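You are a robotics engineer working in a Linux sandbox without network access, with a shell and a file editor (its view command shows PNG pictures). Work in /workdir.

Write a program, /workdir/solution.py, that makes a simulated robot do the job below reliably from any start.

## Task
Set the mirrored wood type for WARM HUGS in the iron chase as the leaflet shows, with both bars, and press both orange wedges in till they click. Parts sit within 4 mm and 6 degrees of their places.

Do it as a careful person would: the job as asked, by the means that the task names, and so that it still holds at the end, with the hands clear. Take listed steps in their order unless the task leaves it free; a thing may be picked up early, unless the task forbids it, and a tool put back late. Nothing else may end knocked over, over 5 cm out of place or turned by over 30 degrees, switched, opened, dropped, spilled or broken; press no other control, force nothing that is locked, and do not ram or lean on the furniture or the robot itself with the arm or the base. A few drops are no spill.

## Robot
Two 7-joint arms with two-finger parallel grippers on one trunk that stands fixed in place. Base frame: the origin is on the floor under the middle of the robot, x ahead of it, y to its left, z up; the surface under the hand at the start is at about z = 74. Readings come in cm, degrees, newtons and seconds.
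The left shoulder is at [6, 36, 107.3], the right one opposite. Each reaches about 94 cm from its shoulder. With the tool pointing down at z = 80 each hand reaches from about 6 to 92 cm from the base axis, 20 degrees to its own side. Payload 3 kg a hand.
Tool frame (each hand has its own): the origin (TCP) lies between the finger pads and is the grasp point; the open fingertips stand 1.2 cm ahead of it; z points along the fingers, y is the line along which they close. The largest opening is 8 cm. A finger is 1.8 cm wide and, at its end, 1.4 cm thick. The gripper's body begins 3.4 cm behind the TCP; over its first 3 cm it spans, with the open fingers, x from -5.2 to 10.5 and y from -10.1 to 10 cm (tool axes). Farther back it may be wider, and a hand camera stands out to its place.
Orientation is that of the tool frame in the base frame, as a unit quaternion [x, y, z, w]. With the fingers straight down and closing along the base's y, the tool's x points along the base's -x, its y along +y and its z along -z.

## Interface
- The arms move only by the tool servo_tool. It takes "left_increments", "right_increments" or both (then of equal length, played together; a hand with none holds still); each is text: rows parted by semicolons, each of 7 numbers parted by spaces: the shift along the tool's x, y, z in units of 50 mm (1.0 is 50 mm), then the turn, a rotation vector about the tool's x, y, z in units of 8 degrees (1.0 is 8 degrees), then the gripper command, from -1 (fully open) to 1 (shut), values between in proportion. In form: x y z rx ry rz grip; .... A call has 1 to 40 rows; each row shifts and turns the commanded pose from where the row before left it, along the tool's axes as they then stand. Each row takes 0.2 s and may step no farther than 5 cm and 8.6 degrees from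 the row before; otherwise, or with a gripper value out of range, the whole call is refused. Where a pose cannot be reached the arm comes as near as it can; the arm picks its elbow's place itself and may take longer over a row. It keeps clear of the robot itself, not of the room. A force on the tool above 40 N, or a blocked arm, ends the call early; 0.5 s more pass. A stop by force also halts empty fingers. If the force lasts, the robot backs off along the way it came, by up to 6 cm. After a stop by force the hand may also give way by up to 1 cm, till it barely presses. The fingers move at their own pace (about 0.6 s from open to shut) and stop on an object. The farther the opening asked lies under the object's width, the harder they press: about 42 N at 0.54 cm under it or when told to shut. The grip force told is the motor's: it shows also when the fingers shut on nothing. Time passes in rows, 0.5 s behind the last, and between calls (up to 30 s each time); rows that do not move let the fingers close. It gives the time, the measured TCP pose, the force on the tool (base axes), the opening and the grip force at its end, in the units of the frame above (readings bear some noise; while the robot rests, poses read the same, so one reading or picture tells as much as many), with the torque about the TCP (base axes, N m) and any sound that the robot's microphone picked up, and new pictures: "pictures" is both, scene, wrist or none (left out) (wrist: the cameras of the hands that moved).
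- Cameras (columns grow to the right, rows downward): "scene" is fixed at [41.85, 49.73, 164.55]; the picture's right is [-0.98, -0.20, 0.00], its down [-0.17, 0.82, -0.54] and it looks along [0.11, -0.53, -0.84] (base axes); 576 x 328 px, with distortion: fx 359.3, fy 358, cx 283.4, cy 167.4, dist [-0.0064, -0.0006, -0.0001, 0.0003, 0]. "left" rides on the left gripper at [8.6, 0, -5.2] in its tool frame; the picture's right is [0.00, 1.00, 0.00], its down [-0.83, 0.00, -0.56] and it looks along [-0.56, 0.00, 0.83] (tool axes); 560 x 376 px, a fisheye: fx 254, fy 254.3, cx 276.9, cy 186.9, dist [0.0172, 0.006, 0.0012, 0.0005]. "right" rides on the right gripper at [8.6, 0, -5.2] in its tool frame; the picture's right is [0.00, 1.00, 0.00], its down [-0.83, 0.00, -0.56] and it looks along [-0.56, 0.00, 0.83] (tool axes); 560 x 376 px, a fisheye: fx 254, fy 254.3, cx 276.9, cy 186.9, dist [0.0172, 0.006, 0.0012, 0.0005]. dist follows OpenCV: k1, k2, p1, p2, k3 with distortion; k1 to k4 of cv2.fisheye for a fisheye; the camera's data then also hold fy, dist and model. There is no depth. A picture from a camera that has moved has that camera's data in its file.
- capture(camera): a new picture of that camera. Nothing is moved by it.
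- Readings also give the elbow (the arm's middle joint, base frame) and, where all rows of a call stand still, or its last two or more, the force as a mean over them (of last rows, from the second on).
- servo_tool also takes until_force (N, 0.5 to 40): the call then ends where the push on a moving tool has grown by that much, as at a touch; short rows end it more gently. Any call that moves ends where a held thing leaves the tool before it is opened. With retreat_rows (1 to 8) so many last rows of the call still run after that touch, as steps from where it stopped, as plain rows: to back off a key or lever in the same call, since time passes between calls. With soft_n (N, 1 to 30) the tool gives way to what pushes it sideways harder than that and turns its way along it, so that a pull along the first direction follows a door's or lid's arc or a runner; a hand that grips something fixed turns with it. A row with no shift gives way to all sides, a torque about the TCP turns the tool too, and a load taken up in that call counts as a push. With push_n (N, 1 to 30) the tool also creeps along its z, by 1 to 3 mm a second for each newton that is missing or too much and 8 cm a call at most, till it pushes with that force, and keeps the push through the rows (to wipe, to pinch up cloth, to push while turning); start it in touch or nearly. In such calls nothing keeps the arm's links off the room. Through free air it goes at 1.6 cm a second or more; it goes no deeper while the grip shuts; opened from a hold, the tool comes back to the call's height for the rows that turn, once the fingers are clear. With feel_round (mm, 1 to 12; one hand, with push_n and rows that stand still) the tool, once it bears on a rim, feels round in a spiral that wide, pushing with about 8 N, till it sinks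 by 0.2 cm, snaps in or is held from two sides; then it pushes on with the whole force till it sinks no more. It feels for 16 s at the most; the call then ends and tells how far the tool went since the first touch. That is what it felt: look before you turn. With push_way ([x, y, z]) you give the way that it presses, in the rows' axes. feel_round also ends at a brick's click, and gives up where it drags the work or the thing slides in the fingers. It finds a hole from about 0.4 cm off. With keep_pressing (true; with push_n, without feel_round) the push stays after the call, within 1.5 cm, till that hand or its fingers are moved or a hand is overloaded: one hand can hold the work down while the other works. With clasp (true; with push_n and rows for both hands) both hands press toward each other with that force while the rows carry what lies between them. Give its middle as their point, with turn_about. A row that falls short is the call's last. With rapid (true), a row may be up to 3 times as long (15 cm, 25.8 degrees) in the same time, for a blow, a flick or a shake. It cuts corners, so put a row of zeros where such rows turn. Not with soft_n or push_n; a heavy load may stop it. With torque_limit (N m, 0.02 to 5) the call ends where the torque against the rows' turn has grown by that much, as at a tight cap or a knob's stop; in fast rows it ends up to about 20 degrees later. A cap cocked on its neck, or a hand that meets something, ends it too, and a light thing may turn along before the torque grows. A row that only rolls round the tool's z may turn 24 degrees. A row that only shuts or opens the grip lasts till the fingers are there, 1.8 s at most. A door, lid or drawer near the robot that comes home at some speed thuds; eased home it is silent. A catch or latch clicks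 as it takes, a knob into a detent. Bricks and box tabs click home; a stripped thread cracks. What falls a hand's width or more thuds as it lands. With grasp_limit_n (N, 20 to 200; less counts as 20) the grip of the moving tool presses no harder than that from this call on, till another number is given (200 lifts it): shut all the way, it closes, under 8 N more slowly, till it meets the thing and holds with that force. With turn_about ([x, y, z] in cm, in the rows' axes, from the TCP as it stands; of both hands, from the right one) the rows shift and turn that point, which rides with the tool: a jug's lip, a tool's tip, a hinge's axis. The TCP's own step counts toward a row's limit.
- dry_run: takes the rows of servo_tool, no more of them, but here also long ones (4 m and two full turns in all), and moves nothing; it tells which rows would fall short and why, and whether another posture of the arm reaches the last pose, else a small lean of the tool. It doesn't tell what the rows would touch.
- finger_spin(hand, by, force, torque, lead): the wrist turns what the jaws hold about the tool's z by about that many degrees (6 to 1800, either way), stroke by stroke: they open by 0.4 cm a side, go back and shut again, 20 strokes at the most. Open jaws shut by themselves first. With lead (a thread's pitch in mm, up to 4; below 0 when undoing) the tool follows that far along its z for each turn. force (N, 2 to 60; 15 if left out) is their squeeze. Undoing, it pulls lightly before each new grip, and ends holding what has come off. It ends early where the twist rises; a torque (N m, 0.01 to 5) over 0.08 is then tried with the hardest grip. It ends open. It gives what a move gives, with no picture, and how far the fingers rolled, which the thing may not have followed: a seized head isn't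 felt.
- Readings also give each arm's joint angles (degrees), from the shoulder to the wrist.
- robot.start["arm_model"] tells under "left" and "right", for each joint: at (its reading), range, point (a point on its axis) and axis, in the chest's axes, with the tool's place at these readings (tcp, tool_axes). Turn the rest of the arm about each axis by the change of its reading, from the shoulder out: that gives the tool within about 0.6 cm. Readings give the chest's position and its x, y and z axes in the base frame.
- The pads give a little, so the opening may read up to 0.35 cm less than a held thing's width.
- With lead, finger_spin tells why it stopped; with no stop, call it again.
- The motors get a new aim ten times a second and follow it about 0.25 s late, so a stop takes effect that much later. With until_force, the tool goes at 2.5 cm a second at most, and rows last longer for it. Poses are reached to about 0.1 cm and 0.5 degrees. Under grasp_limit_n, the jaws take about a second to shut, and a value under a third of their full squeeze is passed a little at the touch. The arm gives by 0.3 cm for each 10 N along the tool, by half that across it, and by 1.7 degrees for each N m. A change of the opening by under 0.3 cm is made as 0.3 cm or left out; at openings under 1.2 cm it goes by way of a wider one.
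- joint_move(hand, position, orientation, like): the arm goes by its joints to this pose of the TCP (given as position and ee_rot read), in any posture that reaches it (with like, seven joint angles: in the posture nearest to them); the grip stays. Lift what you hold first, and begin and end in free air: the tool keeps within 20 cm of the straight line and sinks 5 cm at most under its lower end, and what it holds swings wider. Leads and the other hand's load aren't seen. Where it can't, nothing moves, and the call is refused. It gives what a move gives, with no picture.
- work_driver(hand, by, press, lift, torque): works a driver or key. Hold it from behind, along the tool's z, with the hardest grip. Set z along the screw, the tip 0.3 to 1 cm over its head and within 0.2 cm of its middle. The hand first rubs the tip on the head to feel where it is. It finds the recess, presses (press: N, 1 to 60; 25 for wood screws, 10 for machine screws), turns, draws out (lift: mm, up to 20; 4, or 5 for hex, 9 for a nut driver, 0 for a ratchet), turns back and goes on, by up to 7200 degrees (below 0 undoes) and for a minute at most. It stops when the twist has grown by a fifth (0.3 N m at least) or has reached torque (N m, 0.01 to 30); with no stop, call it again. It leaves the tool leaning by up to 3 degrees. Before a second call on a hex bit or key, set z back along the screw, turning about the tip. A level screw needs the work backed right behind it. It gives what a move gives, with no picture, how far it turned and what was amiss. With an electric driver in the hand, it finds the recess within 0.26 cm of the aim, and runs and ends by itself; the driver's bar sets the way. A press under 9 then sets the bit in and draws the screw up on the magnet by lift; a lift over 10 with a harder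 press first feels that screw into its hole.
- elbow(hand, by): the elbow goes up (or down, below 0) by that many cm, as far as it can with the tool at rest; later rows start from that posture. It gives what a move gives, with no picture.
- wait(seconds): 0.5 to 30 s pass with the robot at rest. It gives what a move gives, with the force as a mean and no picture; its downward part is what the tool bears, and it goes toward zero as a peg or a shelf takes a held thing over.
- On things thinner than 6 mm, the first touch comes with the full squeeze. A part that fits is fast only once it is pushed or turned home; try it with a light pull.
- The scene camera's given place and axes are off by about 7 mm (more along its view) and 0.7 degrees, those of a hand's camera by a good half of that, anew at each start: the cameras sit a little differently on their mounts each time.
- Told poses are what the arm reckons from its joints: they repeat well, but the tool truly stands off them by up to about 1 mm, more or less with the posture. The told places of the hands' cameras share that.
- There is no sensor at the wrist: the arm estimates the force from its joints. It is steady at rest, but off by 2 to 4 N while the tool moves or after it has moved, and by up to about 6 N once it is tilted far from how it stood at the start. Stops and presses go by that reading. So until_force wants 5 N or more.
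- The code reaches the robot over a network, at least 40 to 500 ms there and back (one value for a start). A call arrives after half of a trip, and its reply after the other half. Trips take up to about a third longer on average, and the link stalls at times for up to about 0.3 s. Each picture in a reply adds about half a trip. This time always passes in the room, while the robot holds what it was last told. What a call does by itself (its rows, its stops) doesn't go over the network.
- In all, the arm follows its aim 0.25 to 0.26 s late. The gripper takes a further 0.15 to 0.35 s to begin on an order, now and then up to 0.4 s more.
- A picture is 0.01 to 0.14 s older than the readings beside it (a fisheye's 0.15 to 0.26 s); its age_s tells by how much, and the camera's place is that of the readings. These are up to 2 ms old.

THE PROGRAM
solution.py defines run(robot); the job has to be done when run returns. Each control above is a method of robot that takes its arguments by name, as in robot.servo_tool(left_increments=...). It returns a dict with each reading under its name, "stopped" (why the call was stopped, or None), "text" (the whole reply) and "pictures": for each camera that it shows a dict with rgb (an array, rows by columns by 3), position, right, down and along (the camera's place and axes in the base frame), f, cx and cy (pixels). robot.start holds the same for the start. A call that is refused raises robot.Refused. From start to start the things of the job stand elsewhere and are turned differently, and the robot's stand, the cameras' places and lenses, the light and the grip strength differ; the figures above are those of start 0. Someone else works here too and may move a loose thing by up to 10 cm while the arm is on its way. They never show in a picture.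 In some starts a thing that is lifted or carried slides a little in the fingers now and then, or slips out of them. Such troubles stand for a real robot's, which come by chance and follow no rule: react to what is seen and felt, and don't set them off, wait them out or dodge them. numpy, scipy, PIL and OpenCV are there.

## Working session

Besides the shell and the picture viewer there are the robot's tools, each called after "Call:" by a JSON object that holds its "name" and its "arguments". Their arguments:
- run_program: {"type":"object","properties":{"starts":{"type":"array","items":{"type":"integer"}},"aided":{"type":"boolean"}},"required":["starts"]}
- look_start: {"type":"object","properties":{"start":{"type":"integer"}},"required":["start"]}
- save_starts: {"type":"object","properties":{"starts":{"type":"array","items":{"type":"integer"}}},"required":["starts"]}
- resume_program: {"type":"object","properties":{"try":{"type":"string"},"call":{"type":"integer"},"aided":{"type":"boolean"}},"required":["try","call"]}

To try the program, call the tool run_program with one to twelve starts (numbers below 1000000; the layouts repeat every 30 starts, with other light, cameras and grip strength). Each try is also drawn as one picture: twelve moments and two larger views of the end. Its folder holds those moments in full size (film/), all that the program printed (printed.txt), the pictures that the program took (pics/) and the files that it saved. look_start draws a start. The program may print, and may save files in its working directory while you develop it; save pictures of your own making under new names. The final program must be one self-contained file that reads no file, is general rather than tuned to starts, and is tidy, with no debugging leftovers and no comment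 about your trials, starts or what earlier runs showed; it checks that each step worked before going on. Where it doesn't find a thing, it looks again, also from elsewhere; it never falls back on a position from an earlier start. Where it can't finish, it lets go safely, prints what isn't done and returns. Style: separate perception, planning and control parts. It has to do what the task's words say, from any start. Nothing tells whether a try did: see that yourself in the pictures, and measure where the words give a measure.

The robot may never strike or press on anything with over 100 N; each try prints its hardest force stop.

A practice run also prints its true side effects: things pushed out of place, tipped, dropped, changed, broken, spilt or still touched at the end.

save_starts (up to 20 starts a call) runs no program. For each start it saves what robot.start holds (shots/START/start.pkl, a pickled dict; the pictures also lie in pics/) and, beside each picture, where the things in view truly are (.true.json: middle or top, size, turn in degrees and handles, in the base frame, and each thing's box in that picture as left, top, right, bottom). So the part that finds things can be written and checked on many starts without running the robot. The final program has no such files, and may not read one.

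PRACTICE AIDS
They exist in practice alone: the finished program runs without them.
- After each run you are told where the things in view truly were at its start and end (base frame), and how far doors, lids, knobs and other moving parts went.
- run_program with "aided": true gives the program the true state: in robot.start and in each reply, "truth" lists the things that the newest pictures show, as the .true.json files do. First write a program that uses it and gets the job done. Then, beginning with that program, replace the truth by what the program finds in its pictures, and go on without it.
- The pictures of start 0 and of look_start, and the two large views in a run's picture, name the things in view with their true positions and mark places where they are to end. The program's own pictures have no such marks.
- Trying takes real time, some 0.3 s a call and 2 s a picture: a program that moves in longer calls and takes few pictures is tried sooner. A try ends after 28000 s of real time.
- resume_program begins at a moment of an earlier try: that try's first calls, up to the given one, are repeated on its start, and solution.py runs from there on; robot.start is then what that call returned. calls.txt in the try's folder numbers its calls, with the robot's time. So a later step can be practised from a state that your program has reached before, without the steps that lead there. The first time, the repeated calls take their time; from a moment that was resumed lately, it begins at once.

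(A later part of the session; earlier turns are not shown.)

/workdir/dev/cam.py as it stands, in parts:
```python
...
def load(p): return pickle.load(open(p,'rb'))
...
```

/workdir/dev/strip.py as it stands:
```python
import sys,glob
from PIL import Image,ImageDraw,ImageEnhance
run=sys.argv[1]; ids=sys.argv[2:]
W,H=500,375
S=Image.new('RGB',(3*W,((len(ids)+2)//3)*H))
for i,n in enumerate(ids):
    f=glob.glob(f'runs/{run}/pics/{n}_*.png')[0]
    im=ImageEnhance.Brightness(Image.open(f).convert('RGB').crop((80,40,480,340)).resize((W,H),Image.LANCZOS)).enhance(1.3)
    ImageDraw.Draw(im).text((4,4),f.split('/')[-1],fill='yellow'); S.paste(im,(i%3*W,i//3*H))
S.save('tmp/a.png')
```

View /workdir/tmp/a.png

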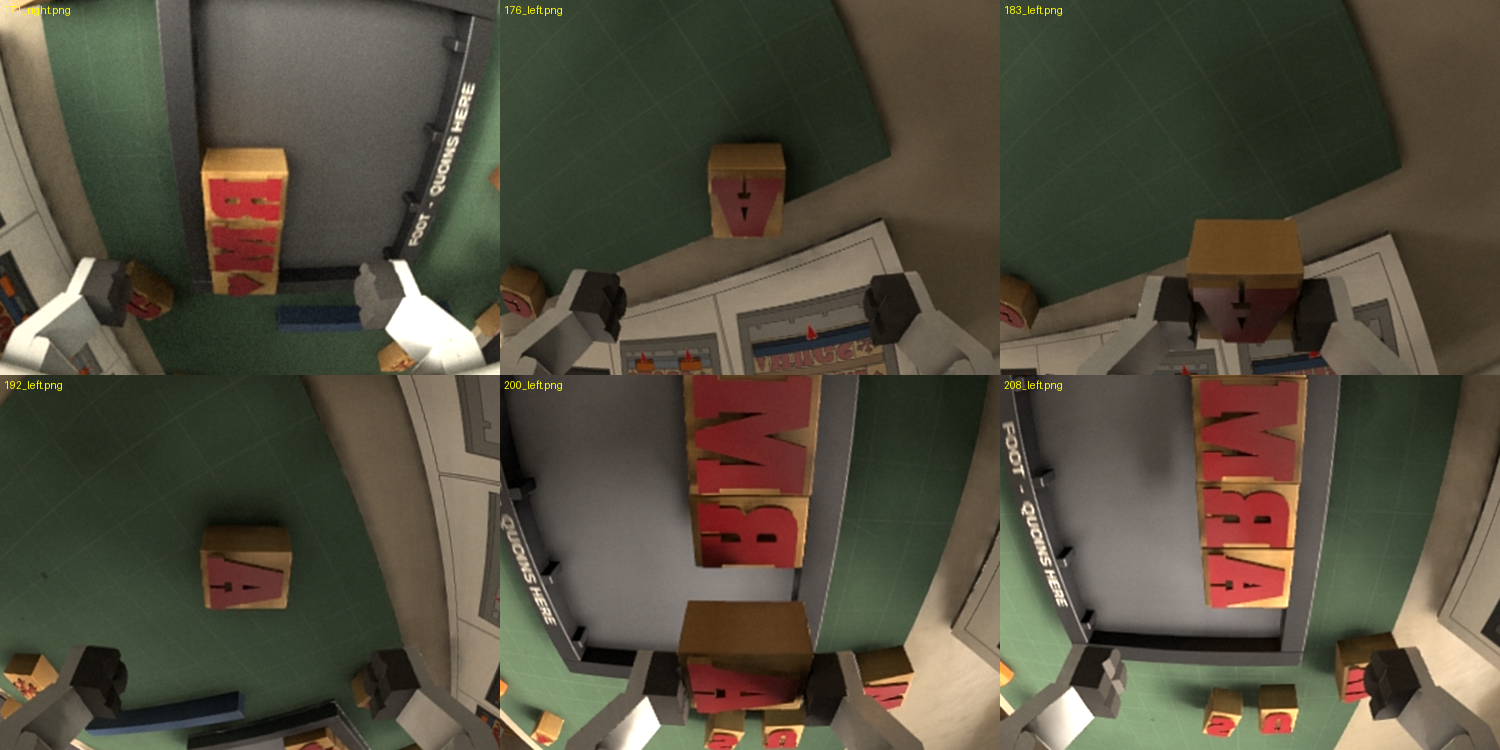

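```bash
cd /workdir && python dev/strip.py 040_start5016 095 104 108 116 129 132; for i in 095 104 108 116 129 132; do python -c "
import json;d=json.load(open('runs/040_start5016/pics/${i}_left.json'));print('$i',d.get('position'),d.get('along'))"; done
```

```text
095 [63.96, 13.07, 86.16] [-0.0066, -0.5612, -0.8276]
104 [64.04, 13.34, 87.72] [-0.0066, -0.5611, -0.8277]
108 [36.48, 35.98, 87.42] [0.3728, -0.4153, -0.8298]
116 [63.92, 10.17, 86.08] [-0.0017, -0.5621, -0.8271]
129 [68.34, 9.11, 87.93] [-0.278, -0.4896, -0.8265]
132 [56.55, 5.92, 87.64] [0.4882, -0.2864, -0.8244]
```

View /workdir/tmp/a.png

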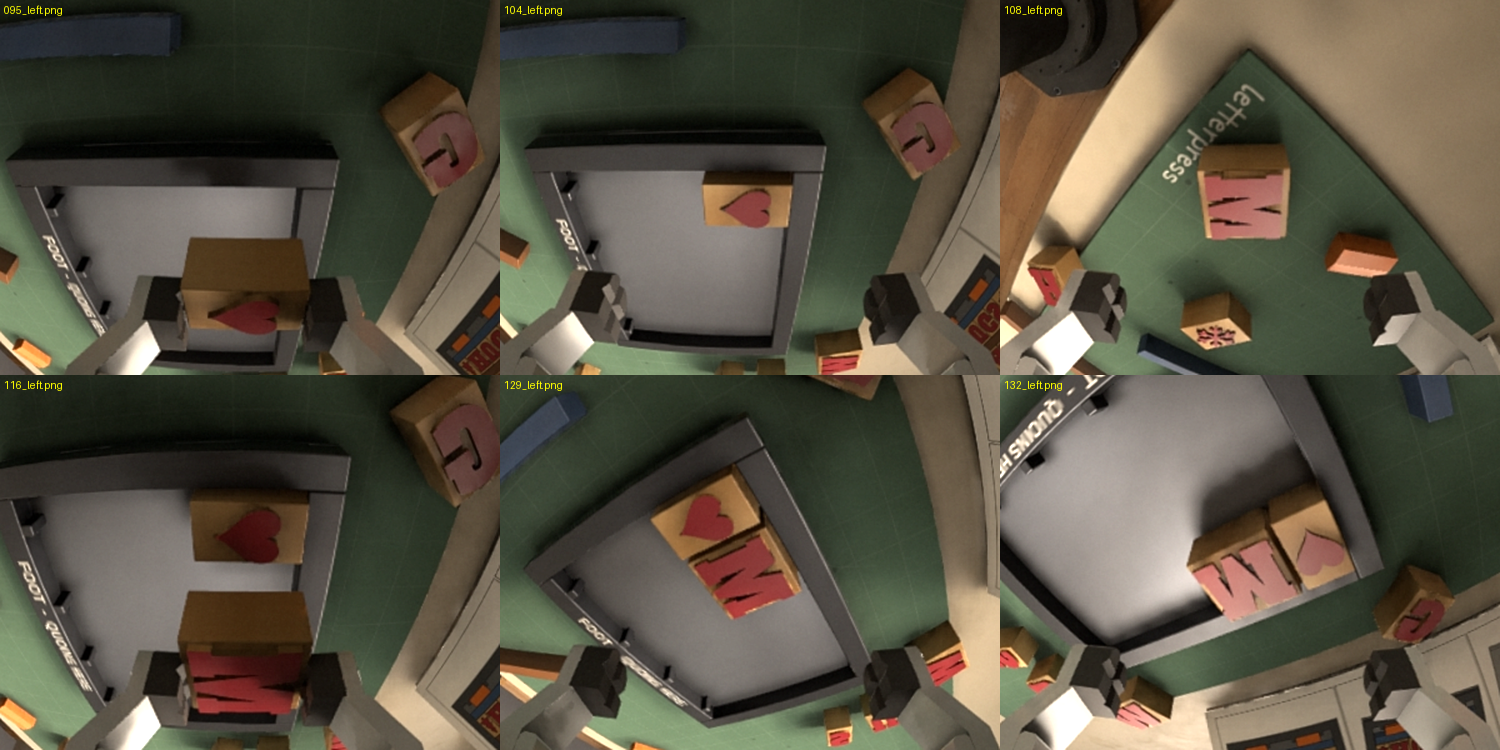

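```bash
cd /workdir && python -m py_compile solution.py && grep -n -E "^(import|from) " solution.py; grep -n -i -E "(#|\"\"\").*\b(start [0-9]|runs?|trial|earlier|practice|aided|tried)\b" solution.py; grep -n "print(" solution.py; grep -n "^# " solution.py | head -30; echo; for r in 0{20,21,22,23,24,25,26,27,35}; do echo $r $(ls -d runs/${r}_* 2>/dev/null | wc -l) $(cat runs/${r}_*/printed.txt 2>/dev/null | grep -c -E "Not done") ; done; cat runs/040_*/printed.txt | cut -c1-90 | sort | uniq -c
```

```text
6:import itertools
8:import cv2
9:import numpy as np
10:from numpy.lib.stride_tricks import sliding_window_view
11:from scipy.optimize import linear_sum_assignment
12:from scipy.spatial import ConvexHull
13:from scipy.spatial.transform import Rotation
372:# Each paint runs along a line of (log red/green, log blue/green), from glare to deep shade.
1647:    """Ways of the tool from over the chase to where it lets go, to be tried one after the other.
1768:        """Runs the rows through these poses and gives the last reply."""
1958:                print(f"bench: {setback}")
2222:                print(f"{name}: {setback}")
2292:            print("Stopped:", trouble)
2293:    print("Not done: " + "; ".join(job.undone()) if job.undone() else "The form is set and locked.")
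16:# =============================================================================
17:# Geometry
18:# =============================================================================
138:# =============================================================================
139:# The kit and the form on the leaflet
141:# A part's x is its width or length, its y points to the head of the form and its z up.
142:# The chase's origin is the middle of its bed; its x points to the head rail.
143:# =============================================================================
152:# The rows from left to right, as the type lies mirrored in the chase, with their widths.
156:# These faces look nearly the same head down.  Each has a spot towards its foot with less ink than the one opposite.
164:# Outlines of the inked faces, upright, in 0.1 mm from the middle of the block.
368:# =============================================================================
369:# Perception
370:# =============================================================================
372:# Each paint runs along a line of (log red/green, log blue/green), from glare to deep shade.
383:# The paints that a thing of each colour shows in, with its edges, glare and shade.
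552:# --- Fitting a model's edges to a picture ------------------------------------
733:# --- The board, the chase and the leaflet ------------------------------------
821:# --- Finding the parts -------------------------------------------------------
1132:# --- What is known of the bench ----------------------------------------------
1136:# How far a part may be off its place: to the foot, sideways, in height, and in degrees.
1317:# =============================================================================
1318:# Planning
1319:# =============================================================================
1470:# --- Taking a part -----------------------------------------------------------
1586:# --- Putting a part down on the board ----------------------------------------
1623:# --- Setting a part in the chase ---------------------------------------------
1735:# =============================================================================
1736:# Control
1737:# =============================================================================

020 6 1
021 12 0
022 12 0
023 12 0
024 12 1
025 3 1
026 3 0
027 12 1
035 12 1
      1 A: stopped in row 3 (left hand): the held thing left the tool; the commanded pose is now t
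      1 G: the G is not at its place yet
      1 H: stopped in row 7 (left hand): the held thing left the tool; the commanded pose is now t
      1 M: stopped in row 1 (left hand): the force on the tool passed its limit at 40 N (the readi
     12 The form is set and locked.
      1 fir: the fir is not at its place yet
      1 foot stick: stopped in row 21 (right hand): the held thing left the tool; the commanded po
      1 snowflake: the snowflake is not at its place yet
```

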